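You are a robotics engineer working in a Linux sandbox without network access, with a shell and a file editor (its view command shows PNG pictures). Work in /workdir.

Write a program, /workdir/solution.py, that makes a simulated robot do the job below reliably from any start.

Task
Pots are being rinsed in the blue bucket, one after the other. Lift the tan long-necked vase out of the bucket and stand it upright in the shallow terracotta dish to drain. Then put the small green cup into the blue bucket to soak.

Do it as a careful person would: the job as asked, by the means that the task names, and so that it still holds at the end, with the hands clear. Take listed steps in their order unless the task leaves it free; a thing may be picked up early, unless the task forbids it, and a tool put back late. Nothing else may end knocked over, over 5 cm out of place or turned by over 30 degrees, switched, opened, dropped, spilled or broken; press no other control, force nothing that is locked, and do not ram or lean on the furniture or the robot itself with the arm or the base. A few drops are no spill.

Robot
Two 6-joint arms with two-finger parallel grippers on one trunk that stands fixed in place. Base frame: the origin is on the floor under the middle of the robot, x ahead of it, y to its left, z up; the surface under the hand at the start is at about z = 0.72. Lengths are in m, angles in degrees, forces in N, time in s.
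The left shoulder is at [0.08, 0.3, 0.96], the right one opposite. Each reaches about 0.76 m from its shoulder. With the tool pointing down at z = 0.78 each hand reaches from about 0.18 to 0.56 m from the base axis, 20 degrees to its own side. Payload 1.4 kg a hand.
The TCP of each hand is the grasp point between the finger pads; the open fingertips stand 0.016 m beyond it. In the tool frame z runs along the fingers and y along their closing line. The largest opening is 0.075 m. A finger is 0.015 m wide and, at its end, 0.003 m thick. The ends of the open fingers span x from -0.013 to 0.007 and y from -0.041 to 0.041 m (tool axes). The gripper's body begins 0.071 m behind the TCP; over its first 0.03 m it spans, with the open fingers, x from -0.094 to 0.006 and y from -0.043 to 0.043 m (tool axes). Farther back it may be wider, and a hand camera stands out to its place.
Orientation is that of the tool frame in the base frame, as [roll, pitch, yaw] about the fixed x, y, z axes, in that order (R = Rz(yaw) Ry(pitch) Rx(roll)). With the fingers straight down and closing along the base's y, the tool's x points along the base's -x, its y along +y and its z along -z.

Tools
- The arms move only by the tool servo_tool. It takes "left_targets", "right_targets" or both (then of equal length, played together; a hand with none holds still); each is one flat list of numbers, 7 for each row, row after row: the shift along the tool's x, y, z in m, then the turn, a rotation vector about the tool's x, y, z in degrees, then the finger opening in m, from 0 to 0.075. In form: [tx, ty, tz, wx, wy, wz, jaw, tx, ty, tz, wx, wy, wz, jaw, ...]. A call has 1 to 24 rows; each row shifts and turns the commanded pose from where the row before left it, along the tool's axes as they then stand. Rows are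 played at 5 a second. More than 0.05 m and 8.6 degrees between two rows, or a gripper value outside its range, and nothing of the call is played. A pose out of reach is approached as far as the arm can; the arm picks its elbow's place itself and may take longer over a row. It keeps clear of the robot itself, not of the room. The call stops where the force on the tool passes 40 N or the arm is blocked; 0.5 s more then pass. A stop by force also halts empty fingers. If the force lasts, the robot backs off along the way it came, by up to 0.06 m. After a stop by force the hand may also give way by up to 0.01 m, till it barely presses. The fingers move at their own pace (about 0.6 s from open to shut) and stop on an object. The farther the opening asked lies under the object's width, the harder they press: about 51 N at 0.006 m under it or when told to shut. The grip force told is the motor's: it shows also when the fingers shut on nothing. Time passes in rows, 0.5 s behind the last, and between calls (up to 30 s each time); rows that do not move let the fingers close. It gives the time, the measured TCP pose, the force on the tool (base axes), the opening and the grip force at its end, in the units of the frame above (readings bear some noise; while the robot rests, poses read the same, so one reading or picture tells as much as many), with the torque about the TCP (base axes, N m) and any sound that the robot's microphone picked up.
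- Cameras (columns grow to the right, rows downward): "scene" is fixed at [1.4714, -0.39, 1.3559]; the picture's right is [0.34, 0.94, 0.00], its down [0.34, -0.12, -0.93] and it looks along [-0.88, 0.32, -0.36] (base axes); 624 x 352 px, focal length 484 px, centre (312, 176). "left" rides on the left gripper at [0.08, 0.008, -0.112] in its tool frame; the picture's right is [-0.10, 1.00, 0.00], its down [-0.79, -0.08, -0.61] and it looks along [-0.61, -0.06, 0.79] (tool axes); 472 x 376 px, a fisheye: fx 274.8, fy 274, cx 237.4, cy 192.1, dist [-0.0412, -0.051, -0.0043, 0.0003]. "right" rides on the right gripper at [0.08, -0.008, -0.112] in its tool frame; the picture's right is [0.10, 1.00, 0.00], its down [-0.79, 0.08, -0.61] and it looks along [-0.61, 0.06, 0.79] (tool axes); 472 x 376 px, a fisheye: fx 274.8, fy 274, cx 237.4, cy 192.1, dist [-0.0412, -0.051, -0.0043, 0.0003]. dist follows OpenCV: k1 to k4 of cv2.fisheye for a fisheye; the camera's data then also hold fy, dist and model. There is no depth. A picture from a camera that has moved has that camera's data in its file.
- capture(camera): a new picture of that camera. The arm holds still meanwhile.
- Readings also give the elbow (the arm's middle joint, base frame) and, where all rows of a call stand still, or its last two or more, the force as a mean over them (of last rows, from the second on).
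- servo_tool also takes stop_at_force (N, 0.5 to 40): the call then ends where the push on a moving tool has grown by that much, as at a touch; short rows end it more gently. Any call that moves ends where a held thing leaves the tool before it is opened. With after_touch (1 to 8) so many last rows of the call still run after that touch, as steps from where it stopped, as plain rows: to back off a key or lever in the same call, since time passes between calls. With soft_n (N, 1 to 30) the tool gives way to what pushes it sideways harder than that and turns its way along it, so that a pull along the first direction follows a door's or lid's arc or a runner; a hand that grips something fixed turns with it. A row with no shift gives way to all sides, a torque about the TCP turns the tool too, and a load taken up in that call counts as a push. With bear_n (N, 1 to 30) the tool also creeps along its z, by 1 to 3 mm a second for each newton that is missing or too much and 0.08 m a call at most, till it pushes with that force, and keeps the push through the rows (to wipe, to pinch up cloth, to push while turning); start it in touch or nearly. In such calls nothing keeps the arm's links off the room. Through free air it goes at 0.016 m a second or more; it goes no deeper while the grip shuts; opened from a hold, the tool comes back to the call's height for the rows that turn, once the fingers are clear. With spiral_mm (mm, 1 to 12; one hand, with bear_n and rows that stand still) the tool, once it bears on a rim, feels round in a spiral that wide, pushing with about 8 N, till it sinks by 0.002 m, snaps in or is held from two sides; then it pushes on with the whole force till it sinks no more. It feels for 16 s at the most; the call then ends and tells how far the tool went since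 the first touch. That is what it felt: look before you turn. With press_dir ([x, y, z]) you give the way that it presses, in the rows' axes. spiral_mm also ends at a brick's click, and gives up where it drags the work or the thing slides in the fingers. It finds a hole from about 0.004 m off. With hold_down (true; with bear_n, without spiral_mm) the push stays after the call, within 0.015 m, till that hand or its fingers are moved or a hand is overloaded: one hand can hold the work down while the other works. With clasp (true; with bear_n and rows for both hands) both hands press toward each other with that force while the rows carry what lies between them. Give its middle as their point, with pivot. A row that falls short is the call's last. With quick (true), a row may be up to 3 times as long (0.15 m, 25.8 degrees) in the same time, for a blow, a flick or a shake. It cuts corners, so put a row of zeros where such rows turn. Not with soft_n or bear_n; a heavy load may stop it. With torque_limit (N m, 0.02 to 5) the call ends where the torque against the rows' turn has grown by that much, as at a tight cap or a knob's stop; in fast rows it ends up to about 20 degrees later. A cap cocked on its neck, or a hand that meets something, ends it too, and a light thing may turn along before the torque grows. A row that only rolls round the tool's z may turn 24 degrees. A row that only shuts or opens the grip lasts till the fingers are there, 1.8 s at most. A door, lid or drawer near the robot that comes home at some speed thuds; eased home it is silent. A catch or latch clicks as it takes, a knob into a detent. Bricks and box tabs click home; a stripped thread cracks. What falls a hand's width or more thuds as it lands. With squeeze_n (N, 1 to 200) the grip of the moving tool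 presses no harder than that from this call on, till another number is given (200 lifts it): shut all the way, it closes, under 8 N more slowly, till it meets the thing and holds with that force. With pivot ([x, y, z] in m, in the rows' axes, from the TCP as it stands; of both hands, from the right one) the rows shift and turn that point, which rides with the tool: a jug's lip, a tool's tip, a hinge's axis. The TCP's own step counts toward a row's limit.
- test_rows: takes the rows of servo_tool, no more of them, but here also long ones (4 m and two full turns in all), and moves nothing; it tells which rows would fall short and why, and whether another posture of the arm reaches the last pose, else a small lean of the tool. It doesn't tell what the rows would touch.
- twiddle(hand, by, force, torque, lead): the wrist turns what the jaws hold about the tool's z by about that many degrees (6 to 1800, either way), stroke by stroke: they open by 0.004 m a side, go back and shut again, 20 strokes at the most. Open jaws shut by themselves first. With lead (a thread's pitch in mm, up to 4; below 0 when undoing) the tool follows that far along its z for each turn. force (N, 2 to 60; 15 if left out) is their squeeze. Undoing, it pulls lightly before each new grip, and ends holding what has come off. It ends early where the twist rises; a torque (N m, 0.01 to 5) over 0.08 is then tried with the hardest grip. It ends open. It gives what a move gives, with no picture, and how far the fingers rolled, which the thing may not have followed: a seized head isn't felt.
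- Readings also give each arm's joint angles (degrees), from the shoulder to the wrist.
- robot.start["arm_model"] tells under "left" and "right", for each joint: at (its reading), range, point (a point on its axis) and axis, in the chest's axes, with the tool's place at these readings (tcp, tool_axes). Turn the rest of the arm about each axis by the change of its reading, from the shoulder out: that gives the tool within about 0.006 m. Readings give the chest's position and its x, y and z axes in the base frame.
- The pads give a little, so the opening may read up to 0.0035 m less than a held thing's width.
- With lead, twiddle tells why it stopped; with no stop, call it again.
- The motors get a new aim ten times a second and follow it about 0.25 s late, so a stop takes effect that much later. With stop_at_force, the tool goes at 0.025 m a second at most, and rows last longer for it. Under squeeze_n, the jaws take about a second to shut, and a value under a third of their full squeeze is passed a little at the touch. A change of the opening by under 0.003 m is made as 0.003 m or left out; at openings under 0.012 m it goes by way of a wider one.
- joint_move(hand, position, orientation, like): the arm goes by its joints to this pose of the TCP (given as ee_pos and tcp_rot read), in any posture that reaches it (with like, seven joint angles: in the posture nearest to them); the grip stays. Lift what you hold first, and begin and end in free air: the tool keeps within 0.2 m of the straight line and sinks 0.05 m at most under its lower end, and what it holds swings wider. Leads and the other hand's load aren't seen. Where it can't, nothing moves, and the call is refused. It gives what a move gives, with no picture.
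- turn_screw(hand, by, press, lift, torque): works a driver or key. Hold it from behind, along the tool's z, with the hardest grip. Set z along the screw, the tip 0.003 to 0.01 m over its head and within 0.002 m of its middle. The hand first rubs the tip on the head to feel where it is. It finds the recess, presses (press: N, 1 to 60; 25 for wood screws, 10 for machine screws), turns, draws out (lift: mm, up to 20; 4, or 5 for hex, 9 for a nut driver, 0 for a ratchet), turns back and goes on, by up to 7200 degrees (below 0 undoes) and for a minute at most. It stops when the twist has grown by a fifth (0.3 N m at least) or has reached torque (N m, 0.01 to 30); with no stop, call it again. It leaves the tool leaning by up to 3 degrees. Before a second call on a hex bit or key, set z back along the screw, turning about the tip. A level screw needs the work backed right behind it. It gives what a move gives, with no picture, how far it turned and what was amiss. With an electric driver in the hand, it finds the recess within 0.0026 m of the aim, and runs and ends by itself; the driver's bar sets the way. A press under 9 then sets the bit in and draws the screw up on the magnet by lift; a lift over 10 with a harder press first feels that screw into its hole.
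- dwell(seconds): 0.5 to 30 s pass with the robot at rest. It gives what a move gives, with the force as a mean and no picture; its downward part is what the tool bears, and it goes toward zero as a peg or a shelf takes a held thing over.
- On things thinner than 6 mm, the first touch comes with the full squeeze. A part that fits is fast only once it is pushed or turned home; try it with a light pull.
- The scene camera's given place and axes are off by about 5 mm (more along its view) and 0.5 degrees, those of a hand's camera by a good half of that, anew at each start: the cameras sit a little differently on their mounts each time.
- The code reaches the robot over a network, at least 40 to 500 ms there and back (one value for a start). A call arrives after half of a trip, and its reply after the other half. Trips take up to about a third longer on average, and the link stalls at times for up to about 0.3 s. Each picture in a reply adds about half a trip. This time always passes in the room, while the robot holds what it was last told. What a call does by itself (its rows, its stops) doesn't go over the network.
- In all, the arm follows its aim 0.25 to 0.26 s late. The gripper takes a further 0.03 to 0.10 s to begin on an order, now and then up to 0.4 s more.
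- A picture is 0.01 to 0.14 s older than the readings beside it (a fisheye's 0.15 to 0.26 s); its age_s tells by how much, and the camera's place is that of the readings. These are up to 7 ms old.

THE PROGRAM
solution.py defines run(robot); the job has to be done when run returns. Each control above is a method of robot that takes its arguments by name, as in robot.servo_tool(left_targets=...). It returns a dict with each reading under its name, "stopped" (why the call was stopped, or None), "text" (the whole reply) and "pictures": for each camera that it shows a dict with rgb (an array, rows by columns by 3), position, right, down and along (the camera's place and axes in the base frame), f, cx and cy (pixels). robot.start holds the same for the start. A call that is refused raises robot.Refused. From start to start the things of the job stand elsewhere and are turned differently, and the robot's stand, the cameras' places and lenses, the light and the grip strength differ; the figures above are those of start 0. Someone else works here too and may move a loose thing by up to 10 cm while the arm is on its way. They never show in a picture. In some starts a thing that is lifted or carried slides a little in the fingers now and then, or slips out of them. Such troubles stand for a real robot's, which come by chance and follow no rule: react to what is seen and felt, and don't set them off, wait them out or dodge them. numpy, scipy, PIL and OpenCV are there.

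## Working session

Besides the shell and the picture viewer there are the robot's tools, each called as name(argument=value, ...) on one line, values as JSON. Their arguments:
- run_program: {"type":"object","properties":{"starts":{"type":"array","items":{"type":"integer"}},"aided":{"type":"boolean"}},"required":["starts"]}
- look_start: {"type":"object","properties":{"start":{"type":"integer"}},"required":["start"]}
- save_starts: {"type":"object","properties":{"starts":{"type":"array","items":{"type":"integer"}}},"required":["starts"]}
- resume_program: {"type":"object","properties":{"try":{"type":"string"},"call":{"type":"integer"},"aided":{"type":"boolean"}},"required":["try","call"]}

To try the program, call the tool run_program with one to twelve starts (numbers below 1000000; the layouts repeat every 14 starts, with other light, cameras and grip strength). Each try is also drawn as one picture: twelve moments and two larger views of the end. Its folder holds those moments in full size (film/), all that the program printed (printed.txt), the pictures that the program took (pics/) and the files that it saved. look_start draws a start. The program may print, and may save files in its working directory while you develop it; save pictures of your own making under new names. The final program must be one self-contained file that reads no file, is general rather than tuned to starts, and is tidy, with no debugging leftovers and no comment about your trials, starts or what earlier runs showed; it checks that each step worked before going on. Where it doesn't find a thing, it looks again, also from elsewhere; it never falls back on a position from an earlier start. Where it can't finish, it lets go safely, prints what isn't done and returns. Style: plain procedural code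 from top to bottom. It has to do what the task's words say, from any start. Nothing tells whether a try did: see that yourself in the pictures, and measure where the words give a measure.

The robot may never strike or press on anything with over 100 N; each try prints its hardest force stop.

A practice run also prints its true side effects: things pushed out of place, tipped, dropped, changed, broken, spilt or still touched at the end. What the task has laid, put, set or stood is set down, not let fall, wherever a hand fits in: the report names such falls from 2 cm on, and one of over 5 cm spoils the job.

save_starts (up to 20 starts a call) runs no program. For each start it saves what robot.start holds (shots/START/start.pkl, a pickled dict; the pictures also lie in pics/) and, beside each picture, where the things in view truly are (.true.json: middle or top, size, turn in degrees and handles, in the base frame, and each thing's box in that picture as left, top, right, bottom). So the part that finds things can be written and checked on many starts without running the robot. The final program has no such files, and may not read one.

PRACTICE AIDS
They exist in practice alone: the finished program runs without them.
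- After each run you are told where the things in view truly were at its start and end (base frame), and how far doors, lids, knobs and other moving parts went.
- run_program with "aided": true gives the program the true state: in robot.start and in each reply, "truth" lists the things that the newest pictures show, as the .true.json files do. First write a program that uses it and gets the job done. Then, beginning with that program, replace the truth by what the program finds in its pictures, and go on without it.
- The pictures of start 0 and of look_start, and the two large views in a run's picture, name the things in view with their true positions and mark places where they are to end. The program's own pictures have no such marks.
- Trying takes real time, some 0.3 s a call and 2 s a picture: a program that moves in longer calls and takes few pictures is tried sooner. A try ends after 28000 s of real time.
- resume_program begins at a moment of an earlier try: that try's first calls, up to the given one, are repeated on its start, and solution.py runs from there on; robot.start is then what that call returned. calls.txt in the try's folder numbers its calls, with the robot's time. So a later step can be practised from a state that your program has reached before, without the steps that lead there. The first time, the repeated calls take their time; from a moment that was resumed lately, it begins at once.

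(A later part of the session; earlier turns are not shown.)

run_program(starts=[39,40,41,42,43,44,45,46,47,48,49,50], aided=true)

```text
start 39: the program ran to its end; ended at 214 s after 131 calls; force stops 0; side effects: none; picture: runs/037_start39/film.png
truly, at the start (base frame, m): long-necked vase middle [0.45, -0.035, 0.829], turned -90.0 degrees; terracotta dish middle [0.489, 0.305, 0.74], turned 57.0 degrees; green cup middle [0.568, -0.155, 0.751], turned -172.0 degrees; small slop tub middle [0.45, -0.033, 0.795], turned -90.0 degrees; wooden rib middle [0.433, -0.452, 0.723], turned -90.0 degrees; rubber kidney rib middle [0.629, -0.285, 0.723], turned -110.0 degrees; water pail middle [0.678, 0.308, 0.907], turned -90.0 degrees; wooden modeling stick middle [0.595, -0.443, 0.724], turned -85.0 degrees; throwing sponge middle [0.63, -0.09, 0.732]; wheel speed knob middle [0.672, 0.515, 0.836], turned to 0.0 degrees (shut 0.0, open 200.0); banding wheel head middle [0.73, -0.473, 0.796], turned to -0.0 degrees (shut 0.0, open 360.0); wheel direction switch middle [0.653, 0.597, 0.828], turned to 14.0 degrees (shut 14.0, open -14.0); banding wheel middle [0.73, -0.473, 0.749], turned -90.0 degrees; wheel power switch middle [0.638, 0.656, 0.828], turned to 14.0 degrees (shut 14.0, open -14.0)
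truly, at the end (base frame, m): long-necked vase middle [0.492, 0.304, 0.831], turned -48.0 degrees; terracotta dish middle [0.489, 0.305, 0.74], turned 57.0 degrees; small slop tub middle [0.453, -0.031, 0.795], turned -91.0 degrees; wooden rib middle [0.433, -0.452, 0.723], turned -90.0 degrees; water pail middle [0.678, 0.308, 0.907], turned -90.0 degrees; wooden modeling stick middle [0.595, -0.443, 0.724], turned -85.0 degrees; wheel speed knob middle [0.672, 0.515, 0.836], turned to 0.0 degrees (shut 0.0, open 200.0)
truly, parts that move: wheel speed knob turns from 0 (shut) to 200 (open) degrees: 0 at the start, 0 to 0 on the way, 0 at the end; banding wheel head turns from 0 (shut) to 360 (open) degrees: -0 at the start, -0 to -0 on the way, -0 at the end; wheel direction switch turns from 14 (shut) to -14 (open) degrees: 14 at the start, 14 to 14 on the way, 14 at the end; wheel power switch turns from 14 (shut) to -14 (open) degrees: 14 at the start, 14 to 14 on the way, 14 at the end
Done.

start 40: the program ran to its end; ended at 117 s after 77 calls; force stops 0; side effects: none; picture: runs/037_start40/film.png
truly, at the start (base frame, m): long-necked vase middle [0.5, 0.02, 0.829], turned -90.0 degrees; terracotta dish middle [0.519, 0.24, 0.74], turned -163.0 degrees; green cup middle [0.609, -0.227, 0.751], turned 95.0 degrees; small slop tub middle [0.5, 0.022, 0.795], turned -90.0 degrees; wooden rib middle [0.483, -0.397, 0.723], turned -90.0 degrees; wooden modeling stick middle [0.645, -0.388, 0.724], turned -85.0 degrees; rubber kidney rib middle [0.679, -0.23, 0.723], turned -110.0 degrees; water pail middle [0.728, 0.358, 0.907], turned -90.0 degrees; banding wheel head middle [0.78, -0.418, 0.796], turned to -0.0 degrees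 (shut 0.0, open 360.0); throwing sponge middle [0.68, -0.04, 0.732]; wheel speed knob middle [0.722, 0.565, 0.836], turned to 0.0 degrees (shut 0.0, open 200.0); banding wheel middle [0.78, -0.418, 0.749], turned -90.0 degrees
truly, at the end (base frame, m): long-necked vase middle [0.498, 0.025, 0.829], turned -90.0 degrees; terracotta dish middle [0.519, 0.24, 0.74], turned -163.0 degrees; green cup middle [0.609, -0.227, 0.751], turned 95.0 degrees; small slop tub middle [0.5, 0.022, 0.795], turned -90.0 degrees; wooden rib middle [0.483, -0.397, 0.723], turned -90.0 degrees; wooden modeling stick middle [0.645, -0.388, 0.724], turned -85.0 degrees; rubber kidney rib middle [0.679, -0.23, 0.723], turned -110.0 degrees; banding wheel head middle [0.78, -0.418, 0.796], turned to -0.0 degrees (shut 0.0, open 360.0); throwing sponge middle [0.68, -0.04, 0.732]; banding wheel middle [0.78, -0.418, 0.749], turned -90.0 degrees; water pail middle [0.728, 0.358, 0.907], turned -90.0 degrees
truly, parts that move: banding wheel head turns from 0 (shut) to 360 (open) degrees: -0 at the start, -0 to -0 on the way, -0 at the end; wheel speed knob turns from 0 (shut) to 200 (open) degrees: 0 at the start, 0 to 0 on the way, 0 at the end
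Not done: the vase is not standing in the dish, and the cup is not in the bucket.

start 41: the program ran to its end; ended at 171 s after 130 calls; force stops 0; side effects: none; picture: runs/037_start41/film.png
truly, at the start (base frame, m): long-necked vase middle [0.5, -0.01, 0.829], turned -90.0 degrees; terracotta dish middle [0.595, 0.199, 0.74], turned -97.0 degrees; green cup middle [0.618, -0.117, 0.751], turned -3.0 degrees; small slop tub middle [0.5, -0.008, 0.795], turned -90.0 degrees; wooden rib middle [0.483, -0.427, 0.723], turned -90.0 degrees; wooden modeling stick middle [0.645, -0.418, 0.724], turned -85.0 degrees; rubber kidney rib middle [0.679, -0.26, 0.723], turned -110.0 degrees; water pail middle [0.728, 0.358, 0.907], turned -90.0 degrees; throwing sponge middle [0.68, -0.04, 0.732]; banding wheel head middle [0.78, -0.448, 0.796], turned to -0.0 degrees (shut 0.0, open 360.0); wheel speed knob middle [0.722, 0.565, 0.836], turned to 0.0 degrees (shut 0.0, open 200.0); banding wheel middle [0.78, -0.448, 0.749], turned -90.0 degrees
truly, at the end (base frame, m): long-necked vase middle [0.59, 0.2, 0.831], turned -67.0 degrees; terracotta dish middle [0.595, 0.199, 0.74], turned -97.0 degrees; small slop tub middle [0.507, -0.003, 0.795], turned -92.0 degrees; wooden rib middle [0.483, -0.427, 0.723], turned -90.0 degrees; water pail middle [0.728, 0.358, 0.907], turned -90.0 degrees
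truly, parts that move: banding wheel head turns from 0 (shut) to 360 (open) degrees: -0 at the start, -0 to -0 on the way, -0 at the end; wheel speed knob turns from 0 (shut) to 200 (open) degrees: 0 at the start, 0 to 0 on the way, 0 at the end; clay scale tare button slides from 0 (shut) to 2 (open) mm: -0 at the start, -0 to -0 on the way, -0 at the end
Done.

start 42: the program ran to its end; ended at 40 s after 37 calls; force stops 0; side effects: none; picture: runs/037_start42/film.png
truly, at the start (base frame, m): long-necked vase middle [0.439, -0.032, 0.829], turned -90.0 degrees; terracotta dish middle [0.471, 0.285, 0.74], turned -75.0 degrees; green cup middle [0.608, -0.14, 0.751], turned -13.0 degrees; small slop tub middle [0.439, -0.03, 0.795], turned -90.0 degrees; wooden rib middle [0.422, -0.449, 0.723], turned -90.0 degrees; rubber kidney rib middle [0.618, -0.282, 0.723], turned -110.0 degrees; wooden modeling stick middle [0.584, -0.44, 0.724], turned -85.0 degrees; water pail middle [0.728, 0.358, 0.907], turned -90.0 degrees; banding wheel head middle [0.719, -0.47, 0.796], turned to -0.0 degrees (shut 0.0, open 360.0); banding wheel middle [0.719, -0.47, 0.749], turned -90.0 degrees; throwing sponge middle [0.68, -0.04, 0.732]; wheel speed knob middle [0.722, 0.565, 0.836], turned to 0.0 degrees (shut 0.0, open 200.0)
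truly, at the end (base frame, m): long-necked vase middle [0.439, -0.032, 0.829], turned -90.0 degrees; terracotta dish middle [0.471, 0.285, 0.74], turned -75.0 degrees; green cup middle [0.608, -0.14, 0.751], turned -13.0 degrees; small slop tub middle [0.439, -0.03, 0.795], turned -90.0 degrees; wooden rib middle [0.422, -0.449, 0.723], turned -90.0 degrees; rubber kidney rib middle [0.618, -0.282, 0.723], turned -110.0 degrees; wooden modeling stick middle [0.584, -0.44, 0.724], turned -85.0 degrees; banding wheel head middle [0.719, -0.47, 0.796], turned to -0.0 degrees (shut 0.0, open 360.0); banding wheel middle [0.719, -0.47, 0.749], turned -90.0 degrees; throwing sponge middle [0.68, -0.04, 0.732]; water pail middle [0.728, 0.358, 0.907], turned -90.0 degrees
truly, parts that move: banding wheel head turns from 0 (shut) to 360 (open) degrees: -0 at the start, -0 to -0 on the way, -0 at the end; wheel speed knob turns from 0 (shut) to 200 (open) degrees: 0 at the start, 0 to 0 on the way, 0 at the end
Not done: the vase is not standing in the dish, and the cup is not in the bucket.

start 43: the program ran to its end; ended at 152 s after 129 calls; force stops 0; side effects: none; picture: runs/037_start43/film.png
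truly, at the start (base frame, m): long-necked vase middle [0.45, -0.001, 0.829], turned -90.0 degrees; terracotta dish middle [0.416, 0.343, 0.74], turned -22.0 degrees; green cup middle [0.641, -0.112, 0.751], turned -72.0 degrees; small slop tub middle [0.45, 0.001, 0.795], turned -90.0 degrees; wooden rib middle [0.433, -0.418, 0.723], turned -90.0 degrees; wooden modeling stick middle [0.595, -0.409, 0.724], turned -85.0 degrees; rubber kidney rib middle [0.629, -0.251, 0.723], turned -110.0 degrees; water pail middle [0.678, 0.358, 0.907], turned -90.0 degrees; banding wheel head middle [0.73, -0.439, 0.796], turned to -0.0 degrees (shut 0.0, open 360.0); throwing sponge middle [0.63, -0.04, 0.732]; wheel speed knob middle [0.672, 0.565, 0.836], turned to 0.0 degrees (shut 0.0, open 200.0); banding wheel middle [0.73, -0.439, 0.749], turned -90.0 degrees; small porcelain lump middle [0.75, 0.101, 0.75]; wheel direction switch middle [0.653, 0.647, 0.828], turned to 14.0 degrees (shut 14.0, open -14.0)
truly, at the end (base frame, m): long-necked vase middle [0.411, 0.349, 0.831], turned -44.0 degrees; terracotta dish middle [0.416, 0.343, 0.74], turned -22.0 degrees; small slop tub middle [0.454, 0.006, 0.795], turned -92.0 degrees; wooden rib middle [0.433, -0.418, 0.723], turned -90.0 degrees; water pail middle [0.678, 0.358, 0.907], turned -90.0 degrees; wooden modeling stick middle [0.595, -0.409, 0.724], turned -85.0 degrees
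truly, parts that move: banding wheel head turns from 0 (shut) to 360 (open) degrees: -0 at the start, -0 to -0 on the way, -0 at the end; wheel speed knob turns from 0 (shut) to 200 (open) degrees: 0 at the start, 0 to 0 on the way, 0 at the end; wheel direction switch turns from 14 (shut) to -14 (open) degrees: 14 at the start, 14 to 14 on the way, 14 at the end; wheel power switch turns from 14 (shut) to -14 (open) degrees: 14 at the start, 14 to 14 on the way, 14 at the end
Done.

start 44: the program ran to its end; ended at 147 s after 124 calls; force stops 0; side effects: none; picture: runs/037_start44/film.png
truly, at the start (base frame, m): long-necked vase middle [0.45, 0.017, 0.829], turned -90.0 degrees; terracotta dish middle [0.404, 0.234, 0.74], turned -30.0 degrees; green cup middle [0.583, -0.138, 0.751], turned -8.0 degrees; small slop tub middle [0.45, 0.019, 0.795], turned -90.0 degrees; wooden rib middle [0.433, -0.4, 0.723], turned -90.0 degrees; wooden modeling stick middle [0.595, -0.391, 0.724], turned -85.0 degrees; water pail middle [0.678, 0.358, 0.907], turned -90.0 degrees; rubber kidney rib middle [0.629, -0.233, 0.723], turned -110.0 degrees; banding wheel head middle [0.73, -0.421, 0.796], turned to -0.0 degrees (shut 0.0, open 360.0); throwing sponge middle [0.63, -0.04, 0.732]; wheel speed knob middle [0.672, 0.565, 0.836], turned to 0.0 degrees (shut 0.0, open 200.0); banding wheel middle [0.73, -0.421, 0.749], turned -90.0 degrees; small porcelain lump middle [0.75, 0.101, 0.75]; wheel direction switch middle [0.653, 0.647, 0.828], turned to 14.0 degrees (shut 14.0, open -14.0)
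truly, at the end (base frame, m): long-necked vase middle [0.404, 0.243, 0.831], turned -63.0 degrees; terracotta dish middle [0.404, 0.234, 0.74], turned -29.0 degrees; small slop tub middle [0.455, 0.027, 0.795], turned -92.0 degrees; wooden rib middle [0.433, -0.4, 0.723], turned -90.0 degrees; water pail middle [0.678, 0.358, 0.907], turned -90.0 degrees; wooden modeling stick middle [0.595, -0.391, 0.724], turned -85.0 degrees
truly, parts that move: banding wheel head turns from 0 (shut) to 360 (open) degrees: -0 at the start, -0 to -0 on the way, -0 at the end; wheel speed knob turns from 0 (shut) to 200 (open) degrees: 0 at the start, 0 to 0 on the way, 0 at the end; wheel direction switch turns from 14 (shut) to -14 (open) degrees: 14 at the start, 14 to 14 on the way, 14 at the end
Done.

start 45: the program ran to its end; ended at 206 s after 158 calls; force stops 0; side effects: none; picture: runs/037_start45/film.png
truly, at the start (base frame, m): long-necked vase middle [0.55, 0.07, 0.829], turned -90.0 degrees; terracotta dish middle [0.606, 0.384, 0.74], turned 15.0 degrees; green cup middle [0.651, -0.124, 0.751], turned 56.0 degrees; small slop tub middle [0.55, 0.072, 0.795], turned -90.0 degrees; wooden rib middle [0.533, -0.347, 0.723], turned -90.0 degrees; wooden modeling stick middle [0.695, -0.338, 0.724], turned -85.0 degrees; rubber kidney rib middle [0.729, -0.18, 0.723], turned -110.0 degrees; water pail middle [0.778, 0.408, 0.907], turned -90.0 degrees; banding wheel head middle [0.83, -0.368, 0.796], turned to -0.0 degrees (shut 0.0, open 360.0)
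truly, at the end (base frame, m): long-necked vase middle [0.606, 0.39, 0.831], turned -54.0 degrees; terracotta dish middle [0.606, 0.384, 0.74], turned 15.0 degrees; small slop tub middle [0.547, 0.073, 0.795], turned -90.0 degrees; wooden rib middle [0.533, -0.347, 0.723], turned -90.0 degrees
truly, parts that move: banding wheel head turns from 0 (shut) to 360 (open) degrees: -0 at the start, -0 to -0 on the way, -0 at the end; wheel speed knob turns from 0 (shut) to 200 (open) degrees: 0 at the start, 0 to 0 on the way, 0 at the end; wheel direction switch turns from 14 (shut) to -14 (open) degrees: 14 at the start, 14 to 14 on the way, 14 at the end; wheel power switch turns from 14 (shut) to -14 (open) degrees: 14 at the start, 14 to 14 on the way, 14 at the end
Done.

start 46: the program ran to its end; ended at 207 s after 153 calls; force stops 0; side effects: none; picture: runs/037_start46/film.png
truly, at the start (base frame, m): long-necked vase middle [0.55, 0.01, 0.829], turned -90.0 degrees; terracotta dish middle [0.491, 0.226, 0.74], turned -75.0 degrees; green cup middle [0.689, -0.122, 0.751], turned 138.0 degrees; small slop tub middle [0.55, 0.012, 0.795], turned -90.0 degrees; wooden rib middle [0.533, -0.407, 0.723], turned -90.0 degrees; wooden modeling stick middle [0.695, -0.398, 0.724], turned -85.0 degrees; rubber kidney rib middle [0.729, -0.24, 0.723], turned -110.0 degrees; water pail middle [0.778, 0.358, 0.907], turned -90.0 degrees; throwing sponge middle [0.73, -0.04, 0.732]
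truly, at the end (base frame, m): long-necked vase middle [0.506, 0.24, 0.831], turned -70.0 degrees; terracotta dish middle [0.491, 0.226, 0.74], turned -75.0 degrees; small slop tub middle [0.563, 0.012, 0.795], turned -96.0 degrees; wooden rib middle [0.533, -0.407, 0.723], turned -90.0 degrees
truly, parts that move: wheel speed knob turns from 0 (shut) to 200 (open) degrees: 0 at the start, 0 to 0 on the way, 0 at the end; banding wheel head turns from 0 (shut) to 360 (open) degrees: -0 at the start, -0 to -0 on the way, -0 at the end
Not done: the vase stands in the dish, but the cup is not seen in the bucket.

start 47: the program ran to its end; ended at 82 s after 61 calls; force stops 0; side effects: none; picture: runs/037_start47/film.png
truly, at the start (base frame, m): long-necked vase middle [0.433, -0.082, 0.829], turned -90.0 degrees; terracotta dish middle [0.481, 0.129, 0.74], turned 19.0 degrees; green cup middle [0.603, -0.163, 0.751], turned -121.0 degrees; small slop tub middle [0.433, -0.08, 0.795], turned -90.0 degrees; wooden rib middle [0.416, -0.499, 0.723], turned -90.0 degrees; rubber kidney rib middle [0.612, -0.332, 0.723], turned -110.0 degrees; wooden modeling stick middle [0.578, -0.49, 0.724], turned -85.0 degrees; water pail middle [0.728, 0.308, 0.907], turned -90.0 degrees; throwing sponge middle [0.68, -0.09, 0.732]; wheel speed knob middle [0.722, 0.515, 0.836], turned to 0.0 degrees (shut 0.0, open 200.0); banding wheel head middle [0.713, -0.52, 0.796], turned to -0.0 degrees (shut 0.0, open 360.0); banding wheel middle [0.713, -0.52, 0.749], turned -90.0 degrees; wheel direction switch middle [0.703, 0.597, 0.828], turned to 14.0 degrees (shut 14.0, open -14.0)
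truly, at the end (base frame, m): long-necked vase middle [0.433, -0.082, 0.829], turned -90.0 degrees; terracotta dish middle [0.481, 0.129, 0.74], turned 19.0 degrees; green cup middle [0.603, -0.163, 0.751], turned -121.0 degrees; small slop tub middle [0.433, -0.08, 0.795], turned -90.0 degrees; wooden rib middle [0.416, -0.499, 0.723], turned -90.0 degrees; rubber kidney rib middle [0.612, -0.332, 0.723], turned -110.0 degrees; wooden modeling stick middle [0.578, -0.49, 0.724], turned -85.0 degrees; throwing sponge middle [0.68, -0.09, 0.732]; banding wheel head middle [0.713, -0.52, 0.796], turned to -0.0 degrees (shut 0.0, open 360.0); banding wheel middle [0.713, -0.52, 0.749], turned -90.0 degrees; water pail middle [0.728, 0.308, 0.907], turned -90.0 degrees
truly, parts that move: wheel speed knob turns from 0 (shut) to 200 (open) degrees: 0 at the start, 0 to 0 on the way, 0 at the end; banding wheel head turns from 0 (shut) to 360 (open) degrees: -0 at the start, -0 to -0 on the way, -0 at the end; wheel direction switch turns from 14 (shut) to -14 (open) degrees: 14 at the start, 14 to 14 on the way, 14 at the end
Not done: the vase is not standing in the dish, and the cup is not in the bucket.

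start 48: the program ran to its end; ended at 200 s after 110 calls; force stops 0; side effects: spilled 6 ml or g; something was spilt; picture: runs/037_start48/film.png
truly, at the start (base frame, m): long-necked vase middle [0.5, 0.01, 0.829], turned -90.0 degrees; terracotta dish middle [0.475, 0.401, 0.74], turned -107.0 degrees; green cup middle [0.604, -0.227, 0.751], turned 82.0 degrees; small slop tub middle [0.5, 0.012, 0.795], turned -90.0 degrees; wooden rib middle [0.483, -0.407, 0.723], turned -90.0 degrees; wooden modeling stick middle [0.645, -0.398, 0.724], turned -85.0 degrees; rubber kidney rib middle [0.679, -0.24, 0.723], turned -110.0 degrees; water pail middle [0.728, 0.358, 0.907], turned -90.0 degrees; throwing sponge middle [0.68, -0.04, 0.732]; banding wheel head middle [0.78, -0.428, 0.796], turned to -0.0 degrees (shut 0.0, open 360.0); wheel speed knob middle [0.722, 0.565, 0.836], turned to 0.0 degrees (shut 0.0, open 200.0); banding wheel middle [0.78, -0.428, 0.749], turned -90.0 degrees
truly, at the end (base frame, m): long-necked vase middle [0.49, 0.052, 0.832], turned -77.0 degrees; terracotta dish middle [0.475, 0.401, 0.74], turned -107.0 degrees; green cup middle [0.604, -0.227, 0.751], turned 82.0 degrees; small slop tub middle [0.495, 0.028, 0.795], turned -94.0 degrees; wooden rib middle [0.483, -0.407, 0.723], turned -90.0 degrees; wooden modeling stick middle [0.645, -0.398, 0.724], turned -85.0 degrees; rubber kidney rib middle [0.679, -0.24, 0.723], turned -110.0 degrees; throwing sponge middle [0.68, -0.04, 0.732]; banding wheel head middle [0.78, -0.428, 0.796], turned to -0.0 degrees (shut 0.0, open 360.0); banding wheel middle [0.78, -0.428, 0.749], turned -90.0 degrees
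truly, parts that move: banding wheel head turns from 0 (shut) to 360 (open) degrees: -0 at the start, -0 to -0 on the way, -0 at the end; wheel speed knob turns from 0 (shut) to 200 (open) degrees: 0 at the start, 0 to 0 on the way, 0 at the end; wheel direction switch turns from 14 (shut) to -14 (open) degrees: 14 at the start, 14 to 14 on the way, 14 at the end; clay scale tare button slides from 0 (shut) to 2 (open) mm: -0 at the start, -0 to -0 on the way, -0 at the end; wheel power switch turns from 14 (shut) to -14 (open) degrees: 14 at the start, 14 to 14 on the way, 14 at the end
Not done: the vase is not standing in the dish, and the cup is not in the bucket.

start 49: the program ran to its end; ended at 171 s after 125 calls; force stops 0; side effects: none; picture: runs/037_start49/film.png
truly, at the start (base frame, m): long-necked vase middle [0.384, 0.018, 0.829], turned -90.0 degrees; terracotta dish middle [0.414, 0.227, 0.74], turned -80.0 degrees; green cup middle [0.563, -0.106, 0.751], turned 11.0 degrees; small slop tub middle [0.384, 0.02, 0.795], turned -90.0 degrees; wooden rib middle [0.367, -0.399, 0.723], turned -90.0 degrees; wooden modeling stick middle [0.529, -0.39, 0.724], turned -85.0 degrees; rubber kidney rib middle [0.563, -0.232, 0.723], turned -110.0 degrees; water pail middle [0.678, 0.408, 0.907], turned -90.0 degrees; banding wheel head middle [0.664, -0.42, 0.796], turned to -0.0 degrees (shut 0.0, open 360.0); banding wheel middle [0.664, -0.42, 0.749], turned -90.0 degrees; throwing sponge middle [0.63, 0.01, 0.732]; small porcelain lump middle [0.75, 0.151, 0.75]; wheel speed knob middle [0.672, 0.615, 0.836], turned to 0.0 degrees (shut 0.0, open 200.0); mister trigger middle [0.765, -0.517, 0.865], turned to -0.0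 degrees (shut 0.0, open 20.0)
truly, at the end (base frame, m): long-necked vase middle [0.417, 0.227, 0.831], turned -59.0 degrees; terracotta dish middle [0.414, 0.227, 0.74], turned -80.0 degrees; small slop tub middle [0.387, 0.023, 0.795], turned -88.0 degrees; wooden rib middle [0.367, -0.399, 0.723], turned -90.0 degrees; wooden modeling stick middle [0.529, -0.39, 0.724], turned -85.0 degrees; water pail middle [0.678, 0.408, 0.907], turned -90.0 degrees; rubber kidney rib middle [0.563, -0.232, 0.723], turned -110.0 degrees; banding wheel head middle [0.664, -0.42, 0.796], turned to -0.0 degrees (shut 0.0, open 360.0)
truly, parts that move: banding wheel head turns from 0 (shut) to 360 (open) degrees: -0 at the start, -0 to -0 on the way, -0 at the end; wheel speed knob turns from 0 (shut) to 200 (open) degrees: 0 at the start, 0 to 0 on the way, 0 at the end; mister trigger turns from 0 (shut) to 20 (open) degrees: -0 at the start, -0 to -0 on the way, -0 at the end
Done.

start 50: the program ran to its end; ended at 132 s after 91 calls; force stops 0; side effects: none; picture: runs/037_start50/film.png
truly, at the start (base frame, m): long-necked vase middle [0.441, -0.032, 0.829], turned -90.0 degrees; terracotta dish middle [0.465, 0.188, 0.74], turned -29.0 degrees; green cup middle [0.68, -0.141, 0.751], turned 72.0 degrees; small slop tub middle [0.441, -0.03, 0.795], turned -90.0 degrees; wooden rib middle [0.424, -0.449, 0.723], turned -90.0 degrees; rubber kidney rib middle [0.62, -0.282, 0.723], turned -110.0 degrees; wooden modeling stick middle [0.586, -0.44, 0.724], turned -85.0 degrees; water pail middle [0.728, 0.358, 0.907], turned -90.0 degrees; banding wheel head middle [0.721, -0.47, 0.796], turned to -0.0 degrees (shut 0.0, open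 360.0); banding wheel middle [0.721, -0.47, 0.749], turned -90.0 degrees; throwing sponge middle [0.68, -0.04, 0.732]; wheel speed knob middle [0.722, 0.565, 0.836], turned to 0.0 degrees (shut 0.0, open 200.0)
truly, at the end (base frame, m): long-necked vase middle [0.441, -0.032, 0.829], turned -90.0 degrees; terracotta dish middle [0.465, 0.188, 0.74], turned -29.0 degrees; green cup middle [0.68, -0.141, 0.751], turned 72.0 degrees; small slop tub middle [0.441, -0.03, 0.795], turned -90.0 degrees; wooden rib middle [0.424, -0.449, 0.723], turned -90.0 degrees; rubber kidney rib middle [0.62, -0.282, 0.723], turned -110.0 degrees; wooden modeling stick middle [0.586, -0.44, 0.724], turned -85.0 degrees; banding wheel head middle [0.721, -0.47, 0.796], turned to -0.0 degrees (shut 0.0, open 360.0); throwing sponge middle [0.68, -0.04, 0.732]; water pail middle [0.728, 0.358, 0.907], turned -90.0 degrees
truly, parts that move: banding wheel head turns from 0 (shut) to 360 (open) degrees: -0 at the start, -0 to -0 on the way, -0 at the end; wheel speed knob turns from 0 (shut) to 200 (open) degrees: 0 at the start, 0 to 0 on the way, 0 at the end
Not done: the vase is not standing in the dish, and the cup is not in the bucket.
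```

```bash
cd /workdir && dev/tr 037_start42 170; echo ------; dev/tr 037_start47 170 | head -70
```

```text
start vase(0.439 -0.032 z0.722 t2) dish(0.471 0.285 z0.720 t0) cup(0.608 -0.140 z0.720 t0) tub(0.439 -0.030 z0.720 t0)
 find DISH: [0.481 0.283 0.72 ] err [10. -2. 0.] ax [0. 0.] e0.52 f0.69 d4.0
 => locate [0.481 0.283 0.72 ]
 find BUCKET: [ 0.453 -0.024 0.72 ] err [14. 6. 0.] ax [-0. 0.] e0.90 f0.85 d3.5
 find NECK: [ 0.451 -0.031 0.724] err [12. 1. -1.] ax [ 0. -0.] e1.00 f0.98 d5.5
 => locate [ 0.451 -0.031 0.724]
 3 3.3 view/travel l 0.398 0.303 1.000 lag 1 -1 -0 o0.0750 Fz-2
 4 5.3 view/travel/settle l 0.353 0.289 0.999 lag -0 -2 1 o0.0750 Fz1
 find DISH: NONE
 find DISH: [0.481 0.283 0.72 ] err [10. -2. 0.] ax [0. 0.] e0.49 f0.64 d4.2
 => locate [0.481 0.283 0.72 ]
 find BUCKET: [ 0.453 -0.024 0.72 ] err [14. 6. 0.] ax [-0. 0.] e0.90 f0.86 d3.5
 find NECK: [ 0.451 -0.031 0.724] err [12. 1. -1.] ax [ 0. -0.] e1.00 f0.98 d5.5
 => locate [ 0.451 -0.031 0.724]
 8 8.7 view/travel/settle l 0.352 0.288 0.999 lag -1 -2 3 o0.0750 Fz-0
 find DISH: NONE
 find DISH: [0.481 0.283 0.72 ] err [10. -2. 0.] ax [0. 0.] e0.50 f0.64 d4.2
 => locate [0.481 0.283 0.72 ]
 find BUCKET: [ 0.453 -0.024 0.72 ] err [14. 6. 0.] ax [-0. 0.] e0.90 f0.86 d3.5
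 find NECK: [ 0.451 -0.031 0.724] err [12. 1. -1.] ax [ 0. -0.] e1.00 f0.98 d5.5
 => locate [ 0.451 -0.031 0.724]
 12 12.0 view/travel/settle l 0.351 0.286 1.002 lag -1 -0 1 o0.0750 Fz1
 find DISH: NONE
 find DISH: [0.481 0.283 0.72 ] err [10. -2. 0.] ax [0. 0.] e0.49 f0.65 d4.1
 => locate [0.481 0.283 0.72 ]
 find BUCKET: [ 0.453 -0.024 0.72 ] err [14. 6. 0.] ax [-0. 0.] e0.91 f0.86 d3.5
 find NECK: [ 0.451 -0.031 0.724] err [12. 1. -1.] ax [ 0. -0.] e1.00 f0.98 d5.5
 => locate [ 0.451 -0.031 0.724]
 16 15.1 view/travel/settle l 0.351 0.287 1.000 lag -0 1 0 o0.0750 Fz-1
 find DISH: NONE
 find DISH: [0.481 0.282 0.72 ] err [10. -3. 0.] ax [ 0. -0.] e0.48 f0.64 d4.2
 => locate [0.481 0.282 0.72 ]
 find BUCKET: [ 0.453 -0.024 0.72 ] err [14. 6. 0.] ax [-0. 0.] e0.90 f0.86 d3.5
 find NECK: [ 0.45 -0.031 0.724] err [11. 1. -1.] ax [ 0. -0.] e1.00 f0.98 d5.5
 => locate [ 0.45 -0.031 0.724]
 20 18.5 view/travel/settle l 0.351 0.288 1.000 lag 0 0 0 o0.0750 Fz-2
 find DISH: NONE
 find DISH: [0.481 0.283 0.72 ] err [10. -2. 0.] ax [0. 0.] e0.51 f0.63 d4.1
 => locate [0.481 0.283 0.72 ]
 find BUCKET: [ 0.453 -0.024 0.72 ] err [14. 6. 0.] ax [-0. 0.] e0.90 f0.86 d3.5
 find NECK: [ 0.45 -0.031 0.724] err [11. 1. -1.] ax [ 0. -0.] e1.00 f0.98 d5.5
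 => locate [ 0.45 -0.031 0.724]
 24 21.6 view/travel/settle l 0.350 0.289 0.999 lag 2 -1 1 o0.0750 Fz-3
 find DISH: [0.486 0.291 0.735] err [14. 7. 15.] ax [-2.1 1.8] e0.92 f0.82 d4.0
 => level_by [0.476 0.299 0.731]
 find DISH: [0.481 0.283 0.72 ] err [10. -2. 0.] ax [0. 0.] e0.50 f0.63 d4.1
 27 25.0 grasp_vase/grasp/travel/settle l 0.381 0.030 0.989 lag 1 -4 2 o0.0750 Fz-2
 find NECK: [ 0.439 -0.03 0.728] err [-2. -1. 3.] ax [-1. -1.3] e0.51 f0.99 d6.6
 29 27.5 grasp_vase/grasp/settle l 0.399 -0.005 0.934 lag -1 -1 -4 o0.0750 Fz2
 30 28.5 grasp_vase/grasp/settle l 0.398 -0.004 0.928 lag -1 1 -4 o0.0750 Fz2
 find NECK: [ 0.431 -0.032 0.728] err [-8. -1. 3.] ax [-0.4 -0.7] e0.41 f0.91 d5.3
 32 30.3 grasp_vase/grasp/settle l 0.428 -0.030 0.906 lag 1 -2 -2 o0.0750 Fz0
 33 31.3 grasp_vase/grasp/settle l 0.429 -0.033 0.906 lag 2 -3 0 o0.0750 Fz2
 find NECK: NONE
 find BUCKET: NONE
 find VASE: NONE
 35 34.8 grasp_vase/grasp l 0.432 -0.035 0.984 lag -0 -1 9 o0.0750 Fz-2
 => grasp False
 => drain_vase False
 36 39.0 park/travel/settle l 0.305 0.370 1.027 lag -2 2 1 o0.0750 Fz-3
 37 40.0 park/travel/settle l 0.300 0.373 1.023 lag -2 0 -1 o0.0750 Fz-2
------
start vase(0.433 -0.082 z0.722 t2) dish(0.481 0.129 z0.720 t0) cup(0.603 -0.163 z0.720 t0) tub(0.433 -0.080 z0.720 t0)
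 find DISH: [0.488 0.122 0.72 ] err [ 7. -7. 0.] ax [0. 0.] e0.86 f0.99 d4.0
 => locate [0.488 0.122 0.72 ]
 find BUCKET: [ 0.443 -0.082 0.721] err [10. -2. 1.] ax [0. 0.] e0.73 f0.80 d3.7
 find NECK: [ 0.438 -0.086 0.725] err [ 5. -4. -0.] ax [-0. -0.] e0.58 f0.65 d7.0
 => locate [ 0.438 -0.086 0.725]
 3 4.2 view/travel l 0.396 0.301 0.999 lag 2 -0 1 o0.0750 Fz-2
 4 6.4 view/travel/settle l 0.371 0.172 1.000 lag -1 -2 2 o0.0750 Fz0
 find DISH: [0.501 0.12 0.72 ] err [ 19. -10. -0.] ax [-1.1 -2.8] e0.85 f0.88 d4.2
 => level_by [0.495 0.107 0.72 ]
 find DISH: [0.488 0.122 0.72 ] err [ 7. -7. 0.] ax [0. 0.] e0.86 f0.98 d4.0
 7 9.6 grasp_vase/grasp/travel/settle l 0.372 -0.019 0.996 lag 2 -4 -5 o0.0750 Fz-1
 find NECK: NONE
 find BUCKET: [ 0.429 -0.104 0.731] err [ -1. -21. 11.] ax [2.2 2.5] e0.80 f0.64 d2.7
 find NECK: NONE
 find VASE: NONE
 9 12.6 grasp_vase/grasp l 0.374 -0.020 0.990 lag -0 -3 -5 o0.0750 Fz0
 => grasp False
 find DISH: [0.488 0.122 0.72 ] err [ 7. -7. 0.] ax [0. 0.] e0.88 f0.98 d4.0
 => locate [0.488 0.122 0.72 ]
 find BUCKET: [ 0.442 -0.081 0.721] err [ 9. -1. 1.] ax [0. 0.] e0.70 f0.79 d3.7
 find NECK: [ 0.44 -0.086 0.725] err [ 7. -4. -0.] ax [-0. -0.] e0.54 f0.62 d6.9
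 => locate [ 0.44 -0.086 0.725]
 12 16.9 view/travel/settle l 0.365 0.171 0.992 lag 2 -2 3 o0.0750 Fz-2
 13 17.9 view/travel/settle l 0.368 0.172 0.999 lag 2 -1 4 o0.0750 Fz-1
 find DISH: [0.495 0.11 0.721] err [ 14. -19. 1.] ax [-0.3 -0.7] e0.83 f0.89 d4.3
 => level_by [0.494 0.106 0.721]
 find DISH: [0.488 0.122 0.72 ] err [ 7. -7. 0.] ax [0. 0.] e0.88 f0.98 d4.0
 16 21.0 grasp_vase/grasp/travel/settle l 0.376 -0.019 0.994 lag 1 -3 0 o0.0750 Fz-0
 find NECK: [ 0.457 -0.129 0.725] err [ 23. -48. -0.] ax [-0.5 -0.6] e0.52 f0.63 d10.4
 18 24.3 grasp_vase/grasp/settle l 0.424 -0.099 0.931 lag -3 0 -5 o0.0750 Fz1
 19 25.4 grasp_vase/grasp/settle l 0.421 -0.096 0.926 lag -4 1 -6 o0.0750 Fz1
 find NECK: [ 0.489 -0.174 0.728] err [ 58. -90. 3.] ax [1.1 1. ] e0.34 f0.99 d12.0
 21 27.5 grasp_vase/grasp l 0.418 -0.093 0.973 lag -1 -2 11 o0.0750 Fz-2
 => grasp False
 find DISH: [0.488 0.122 0.72 ] err [ 7. -7. 0.] ax [0. 0.] e0.85 f0.99 d4.0
 => locate [0.488 0.122 0.72 ]
 find BUCKET: [ 0.442 -0.081 0.721] err [ 9. -1. 1.] ax [0. 0.] e0.71 f0.79 d3.7
 find NECK: [ 0.439 -0.086 0.724] err [ 6. -4. -1.] ax [-0. -0.] e0.81 f0.68 d6.5
 => locate [ 0.439 -0.086 0.724]
 24 30.7 view/travel l 0.419 -0.094 1.003 lag -2 -1 9 o0.0750 Fz-2
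 25 33.7 view/travel/settle l 0.372 0.168 1.003 lag -0 1 4 o0.0750 Fz-2
 find DISH: [0.494 0.106 0.722] err [ 13. -23. 2.] ax [-0.2 -0.2] e0.87 f0.90 d4.0
 => level_by [0.493 0.105 0.721]
 find DISH: [0.488 0.122 0.72 ] err [ 7. -7. 0.] ax [0. 0.] e0.87 f0.98 d4.0
 28 36.8 grasp_vase/grasp/travel/settle l 0.374 -0.015 0.993 lag 1 -4 1 o0.0750 Fz-1
 find NECK: [ 0.453 -0.128 0.726] err [ 20. -47. 1.] ax [-0.1 -0.5] e0.47 f0.57 d11.6
 30 40.1 grasp_vase/grasp/settle l 0.418 -0.096 0.932 lag 0 -1 -4 o0.0750 Fz0
 31 41.1 grasp_vase/grasp/settle l 0.420 -0.096 0.930 lag -2 2 -8 o0.0750 Fz2
 find NECK: [ 0.478 -0.162 0.726] err [ 48. -78. 1.] ax [1.5 1.4] e0.35 f0.99 d8.9
 33 43.3 grasp_vase/grasp l 0.418 -0.093 0.974 lag -0 -2 9 o0.0750 Fz-2
 => grasp False
 find DISH: [0.488 0.122 0.72 ] err [ 7. -7. 0.] ax [ 0. -0.] e0.88 f0.99 d4.0
 => locate [0.488 0.122 0.72 ]
 find BUCKET: [ 0.442 -0.081 0.721] err [ 9. -1. 1.] ax [0. 0.] e0.66 f0.79 d3.8
 find NECK: [ 0.439 -0.085 0.724] err [ 6. -3. -1.] ax [-0. -0.] e0.86 f0.66 d6.6
 => locate [ 0.439 -0.085 0.724]
 36 46.2 view/travel l 0.419 -0.094 1.000 lag -2 0 9 o0.0750 Fz-1
 37 49.2 view/travel/settle l 0.372 0.167 1.005 lag -0 2 3 o0.0750 Fz-1
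 find DISH: [0.493 0.104 0.72 ] err [ 12. -25. 0.] ax [0.2 0.3] e0.86 f0.90 d4.3
 => level_by [0.494 0.106 0.721]
 find DISH: [0.488 0.122 0.72 ] err [ 7. -7. 0.] ax [0. 0.] e0.88 f0.98 d4.0
 40 52.3 grasp_vase/grasp/travel/settle l 0.374 -0.017 0.995 lag 2 -1 -3 o0.0750 Fz-2
 find NECK: NONE
 find BUCKET: [ 0.426 -0.106 0.732] err [ -4. -22. 11.] ax [2.4 2.7] e0.79 f0.65 d2.7
 find NECK: NONE
 find VASE: NONE
 42 55.1 grasp_vase/grasp l 0.374 -0.017 0.989 lag 1 -1 -2 o0.0750 Fz-1
 => grasp False
 find DISH: [0.488 0.122 0.72 ] err [ 7. -7. 0.] ax [0. 0.] e0.88 f0.98 d4.0
```

```bash
cd /workdir && dev/tr 037_start50 170 | head -60; echo ------; dev/tr 037_start40 170 | head -70
```

```text
start vase(0.441 -0.032 z0.722 t2) dish(0.465 0.188 z0.720 t0) cup(0.680 -0.141 z0.720 t0) tub(0.441 -0.030 z0.720 t0)
 find DISH: [0.488 0.174 0.72 ] err [ 23. -14. -0.] ax [-0. -0.] e0.92 f1.00 d3.9
 => locate [0.488 0.174 0.72 ]
 find BUCKET: [ 0.464 -0.041 0.719] err [ 23. -11. -1.] ax [-0. -0.] e0.79 f0.76 d3.6
 find NECK: [ 0.464 -0.045 0.723] err [ 23. -13. -2.] ax [-0. -0.] e0.99 f0.97 d5.2
 => locate [ 0.464 -0.045 0.723]
 3 4.2 view/travel l 0.401 0.301 1.004 lag -2 1 -4 o0.0750 Fz-4
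 4 6.4 view/travel/settle l 0.363 0.209 0.993 lag -0 2 3 o0.0750 Fz2
 find DISH: [0.483 0.174 0.739] err [ 17. -14. 19.] ax [-3.4 1.8] e1.00 f1.00 d3.1
 => level_by [0.468 0.182 0.731]
 find DISH: [0.488 0.174 0.72 ] err [ 23. -14. -0.] ax [-0. -0.] e0.92 f1.00 d3.9
 7 10.1 grasp_vase/grasp/travel/settle l 0.395 0.018 0.996 lag -0 -2 -5 o0.0750 Fz1
 8 11.3 grasp_vase/grasp/travel/settle l 0.396 0.014 0.987 lag -1 -3 -4 o0.0750 Fz1
 find NECK: [ 0.435 -0.042 0.725] err [ -6. -11. 0.] ax [-0.1 -0.2] e0.50 f1.00 d5.8
 10 14.2 grasp_vase/grasp/settle l 0.398 -0.014 0.926 lag -0 -0 -5 o0.0750 Fz1
 find NECK: [ 0.428 -0.038 0.729] err [-13. -7. 4.] ax [ 0.1 -0.3] e0.42 f0.87 d5.0
 12 16.4 grasp_vase/grasp/settle l 0.426 -0.037 0.904 lag 2 -2 -0 o0.0750 Fz0
 13 17.6 grasp_vase/grasp/settle l 0.429 -0.039 0.908 lag 2 -2 1 o0.0750 Fz0
 find NECK: NONE
 find BUCKET: [ 0.468 -0.158 0.738] err [ 28. -124. 18.] ax [0.2 3.5] e0.55 f0.98 d6.9
 find NECK: NONE
 find VASE: NONE
 15 21.6 grasp_vase/grasp l 0.430 -0.039 0.984 lag 1 -2 11 o0.0750 Fz-3
 => grasp False
 find DISH: [0.488 0.174 0.72 ] err [ 23. -14. -0.] ax [-0. -0.] e0.91 f1.00 d3.9
 => locate [0.488 0.174 0.72 ]
 find BUCKET: [ 0.464 -0.041 0.719] err [ 23. -11. -1.] ax [-0. -0.] e0.82 f0.78 d3.5
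 find NECK: [ 0.464 -0.045 0.723] err [ 23. -13. -2.] ax [-0. -0.] e0.96 f0.98 d5.2
 => locate [ 0.464 -0.045 0.723]
 18 26.8 view/travel/settle l 0.370 0.206 1.003 lag 0 1 5 o0.0750 Fz-3
 find DISH: [0.469 0.183 0.733] err [ 4. -5. 13.] ax [-0.3 0.4] e1.02 f1.00 d3.1
 => level_by [0.467 0.185 0.732]
 find DISH: [0.488 0.174 0.72 ] err [ 23. -14. -0.] ax [-0. -0.] e0.91 f1.00 d3.9
 21 30.5 grasp_vase/grasp/travel/settle l 0.393 0.021 0.990 lag 2 -6 4 o0.0750 Fz-1
 find NECK: [ 0.434 -0.039 0.726] err [-7. -8. 1.] ax [-0.2 -0.4] e0.50 f1.00 d5.9
 23 33.5 grasp_vase/grasp/settle l 0.398 -0.013 0.936 lag -1 -0 -5 o0.0750 Fz2
 24 34.6 grasp_vase/grasp/settle l 0.396 -0.009 0.926 lag -1 1 -5 o0.0750 Fz3
 find NECK: [ 0.429 -0.037 0.727] err [-12. -5. 2.] ax [ 0.2 -0.1] e0.40 f0.84 d5.6
 26 37.0 grasp_vase/grasp/settle l 0.424 -0.034 0.902 lag 5 -3 -0 o0.0750 Fz1
 27 38.1 grasp_vase/grasp/settle l 0.430 -0.039 0.907 lag 4 -2 -1 o0.0750 Fz0
 find NECK: NONE
 find BUCKET: [ 0.469 -0.165 0.74 ] err [ 28. -133. 20.] ax [0.4 1.4] e0.52 f0.98 d5.4
 find NECK: NONE
 find VASE: NONE
 29 42.2 grasp_vase/grasp l 0.434 -0.041 0.981 lag 1 -0 11 o0.0750 Fz-2
 => grasp False
 find DISH: [0.488 0.174 0.72 ] err [ 23. -14. -0.] ax [-0. -0.] e0.91 f1.00 d3.9
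 => locate [0.488 0.174 0.72 ]
 find BUCKET: [ 0.464 -0.042 0.719] err [ 23. -12. -1.] ax [-0. -0.] e0.81 f0.78 d3.6
 find NECK: [ 0.464 -0.045 0.723] err [ 23. -13. -2.] ax [-0. -0.] e0.97 f0.98 d5.2
 => locate [ 0.464 -0.045 0.723]
 32 47.4 view/travel/settle l 0.370 0.207 1.003 lag -1 1 5 o0.0750 Fz-3
 33 48.6 view/travel/settle l 0.366 0.211 1.005 lag -4 1 -0 o0.0750 Fz3
 find DISH: [0.467 0.185 0.732] err [ 2. -3. 12.] ax [-0.1 -0. ] e1.00 f1.00 d3.1
 => level_by [0.466 0.185 0.732]
 find DISH: [0.488 0.174 0.72 ] err [ 23. -14. -0.] ax [-0. -0.] e0.90 f1.00 d3.9
 36 52.2 grasp_vase/grasp/travel/settle l 0.389 0.020 0.985 lag 4 -5 1 o0.0750 Fz-1
 37 53.4 grasp_vase/grasp/travel/settle l 0.395 0.013 0.988 lag 4 -5 3 o0.0750 Fz-2
 find NECK: [ 0.435 -0.041 0.726] err [-6. -9. 1.] ax [-0.2 -0.4] e0.50 f1.00 d5.8
 39 56.4 grasp_vase/grasp/settle l 0.401 -0.013 0.935 lag -1 -0 -5 o0.0750 Fz2
------
start vase(0.500 0.020 z0.722 t2) dish(0.519 0.240 z0.720 t0) cup(0.609 -0.227 z0.720 t0) tub(0.500 0.022 z0.720 t0)
 find DISH: [0.522 0.241 0.72 ] err [3. 1. 0.] ax [0. 0.] e0.71 f0.99 d3.6
 => locate [0.522 0.241 0.72 ]
 find BUCKET: [0.504 0.028 0.72 ] err [4. 6. 0.] ax [-0. 0.] e0.85 f0.78 d3.4
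 find NECK: [0.5 0.02 0.724] err [ 0. -0. -1.] ax [ 0. -0.] e0.60 f0.66 d6.0
 => locate [0.5 0.02 0.724]
 3 4.7 view/travel l 0.396 0.301 0.998 lag 2 0 2 o0.0750 Fz-5
 4 6.9 view/travel/settle l 0.394 0.258 1.001 lag -0 -0 2 o0.0750 Fz-0
 find DISH: [0.529 0.237 0.735] err [ 9. -3. 15.] ax [-2.9 0.7] e0.95 f0.82 d3.7
 => level_by [0.515 0.24 0.728]
 find DISH: [0.522 0.241 0.72 ] err [3. 1. 0.] ax [0. 0.] e0.75 f0.99 d3.7
 7 10.7 grasp_vase/grasp/travel/settle l 0.424 0.070 0.997 lag -0 -1 -6 o0.0750 Fz2
 find NECK: [0.516 0.002 0.727] err [ 14. -20. 2.] ax [-0.7 -0.9] e0.51 f0.64 d11.7
 9 14.1 grasp_vase/grasp/settle l 0.474 0.024 0.926 lag -2 0 -5 o0.0750 Fz2
 find NECK: [ 0.538 -0.025 0.723] err [ 39. -44. -2.] ax [0.4 0.5] e0.37 f0.99 d7.8
 11 16.8 grasp_vase/grasp l 0.472 0.025 0.977 lag 1 -1 9 o0.0750 Fz-3
 => grasp False
 find DISH: [0.522 0.242 0.72 ] err [3. 2. 0.] ax [0. 0.] e0.70 f0.99 d3.7
 => locate [0.522 0.242 0.72 ]
 find BUCKET: [0.504 0.028 0.72 ] err [4. 6. 0.] ax [-0. 0.] e0.86 f0.78 d3.4
 find NECK: [0.501 0.023 0.724] err [ 1. 3. -1.] ax [ 0. -0.] e0.63 f0.61 d5.8
 => locate [0.501 0.023 0.724]
 14 20.7 view/travel l 0.473 0.025 1.002 lag -1 -1 7 o0.0750 Fz-3
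 15 23.8 view/travel/settle l 0.397 0.254 1.008 lag 1 2 -2 o0.0750 Fz-2
 16 25.0 view/travel/settle l 0.395 0.259 1.002 lag -1 0 -4 o0.0750 Fz2
 find DISH: [0.515 0.242 0.728] err [-4. 2. 8.] ax [-0.4 0.1] e0.90 f0.84 d4.0
 => level_by [0.514 0.242 0.727]
 find DISH: [0.522 0.241 0.72 ] err [3. 1. 0.] ax [0. 0.] e0.74 f0.99 d3.6
 19 28.9 grasp_vase/grasp/travel/settle l 0.425 0.071 0.991 lag -0 1 -6 o0.0750 Fz2
 find NECK: [0.512 0.005 0.728] err [ 11. -17. 3.] ax [-0.7 -1. ] e0.54 f0.64 d11.7
 21 32.2 grasp_vase/grasp/settle l 0.470 0.029 0.926 lag -1 -0 -4 o0.0750 Fz2
 find NECK: [ 0.538 -0.025 0.724] err [ 39. -44. -2.] ax [0.4 0.5] e0.47 f0.99 d7.2
 23 35.1 grasp_vase/grasp l 0.469 0.029 0.978 lag 0 -1 10 o0.0750 Fz-2
 => grasp False
 find DISH: [0.522 0.241 0.72 ] err [3. 1. 0.] ax [0. 0.] e0.68 f0.99 d3.7
 => locate [0.522 0.241 0.72 ]
 find BUCKET: [0.504 0.028 0.72 ] err [4. 6. 0.] ax [-0. 0.] e0.86 f0.78 d3.4
 find NECK: [0.5 0.023 0.724] err [ 0. 3. -1.] ax [ 0. -0.] e0.63 f0.61 d5.8
 => locate [0.5 0.023 0.724]
 26 38.8 view/travel l 0.469 0.030 1.002 lag 0 -1 8 o0.0750 Fz-3
 27 41.7 view/travel/settle l 0.397 0.255 1.004 lag 1 1 2 o0.0750 Fz-1
 find DISH: [0.514 0.242 0.727] err [-5. 2. 7.] ax [-0. 0.1] e0.96 f0.85 d3.6
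 => level_by [0.514 0.243 0.727]
 find DISH: [0.522 0.241 0.72 ] err [3. 1. 0.] ax [0. 0.] e0.75 f0.99 d3.6
 30 45.4 grasp_vase/grasp/travel/settle l 0.425 0.074 0.994 lag 0 -2 -2 o0.0750 Fz1
 find NECK: [0.521 0. 0.725] err [ 18. -22. 0.] ax [-1.4 -1.1] e0.56 f0.65 d11.4
 32 48.9 grasp_vase/grasp/settle l 0.478 0.021 0.930 lag -3 -0 -6 o0.0750 Fz1
 33 50.1 grasp_vase/grasp/settle l 0.474 0.023 0.923 lag -2 -0 -4 o0.0750 Fz2
 find NECK: [ 0.531 -0.018 0.723] err [ 31. -37. -2.] ax [0.4 0.4] e0.46 f0.99 d6.7
 35 53.0 grasp_vase/grasp/settle l 0.529 -0.015 0.904 lag 0 -2 -5 o0.0750 Fz0 vase(0.506 0.019 z0.720 t5)
 36 54.2 grasp_vase/grasp/settle l 0.532 -0.017 0.903 lag -1 -1 -5 o0.0750 Fz1 vase(0.508 0.017 z0.719 t7)
 find NECK: NONE
 find BUCKET: [ 0.51 -0.106 0.728] err [ 8. -128. 8.] ax [-2. -0.3] e0.74 f0.96 d2.7
 find NECK: NONE
 find VASE: NONE
 38 58.2 grasp_vase/grasp l 0.531 -0.016 0.972 lag 1 -2 11 o0.0750 Fz-3 vase(0.498 0.024 z0.722 t2)
 => grasp False
 39 locate capture scene vase(0.498 0.025 z0.722 t3)
 find DISH: [0.522 0.242 0.72 ] err [3. 2. 0.] ax [0. 0.] e0.69 f0.99 d3.7
 => locate [0.522 0.242 0.72 ]
 find BUCKET: [0.504 0.028 0.72 ] err [4. 6. 0.] ax [-0. 0.] e0.84 f0.79 d3.4
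 find NECK: [0.544 0.021 0.724] err [46. -4. -1.] ax [-0. 0.] e0.42 f0.54 d6.7
 => locate [0.544 0.021 0.724]
 41 62.5 view/travel l 0.532 -0.016 1.001 lag -0 -2 11 o0.0750 Fz-2 vase(0.498 0.025 z0.722 t2)
 42 65.9 view/travel/settle l 0.403 0.253 1.006 lag -3 2 2 o0.0750 Fz1
 43 67.1 view/travel/settle l 0.392 0.259 1.001 lag -1 1 1 o0.0750 Fz2
 find DISH: [0.513 0.243 0.727] err [-6. 3. 7.] ax [ 0. -0.1] e0.93 f0.85 d3.9
 => level_by [0.513 0.243 0.727]
 find DISH: [0.522 0.241 0.72 ] err [3. 1. 0.] ax [0. 0.] e0.74 f0.99 d3.7
 46 71.0 grasp_vase/grasp/travel/settle l 0.461 0.070 0.990 lag 3 -3 -1 o0.0750 Fz-2
```

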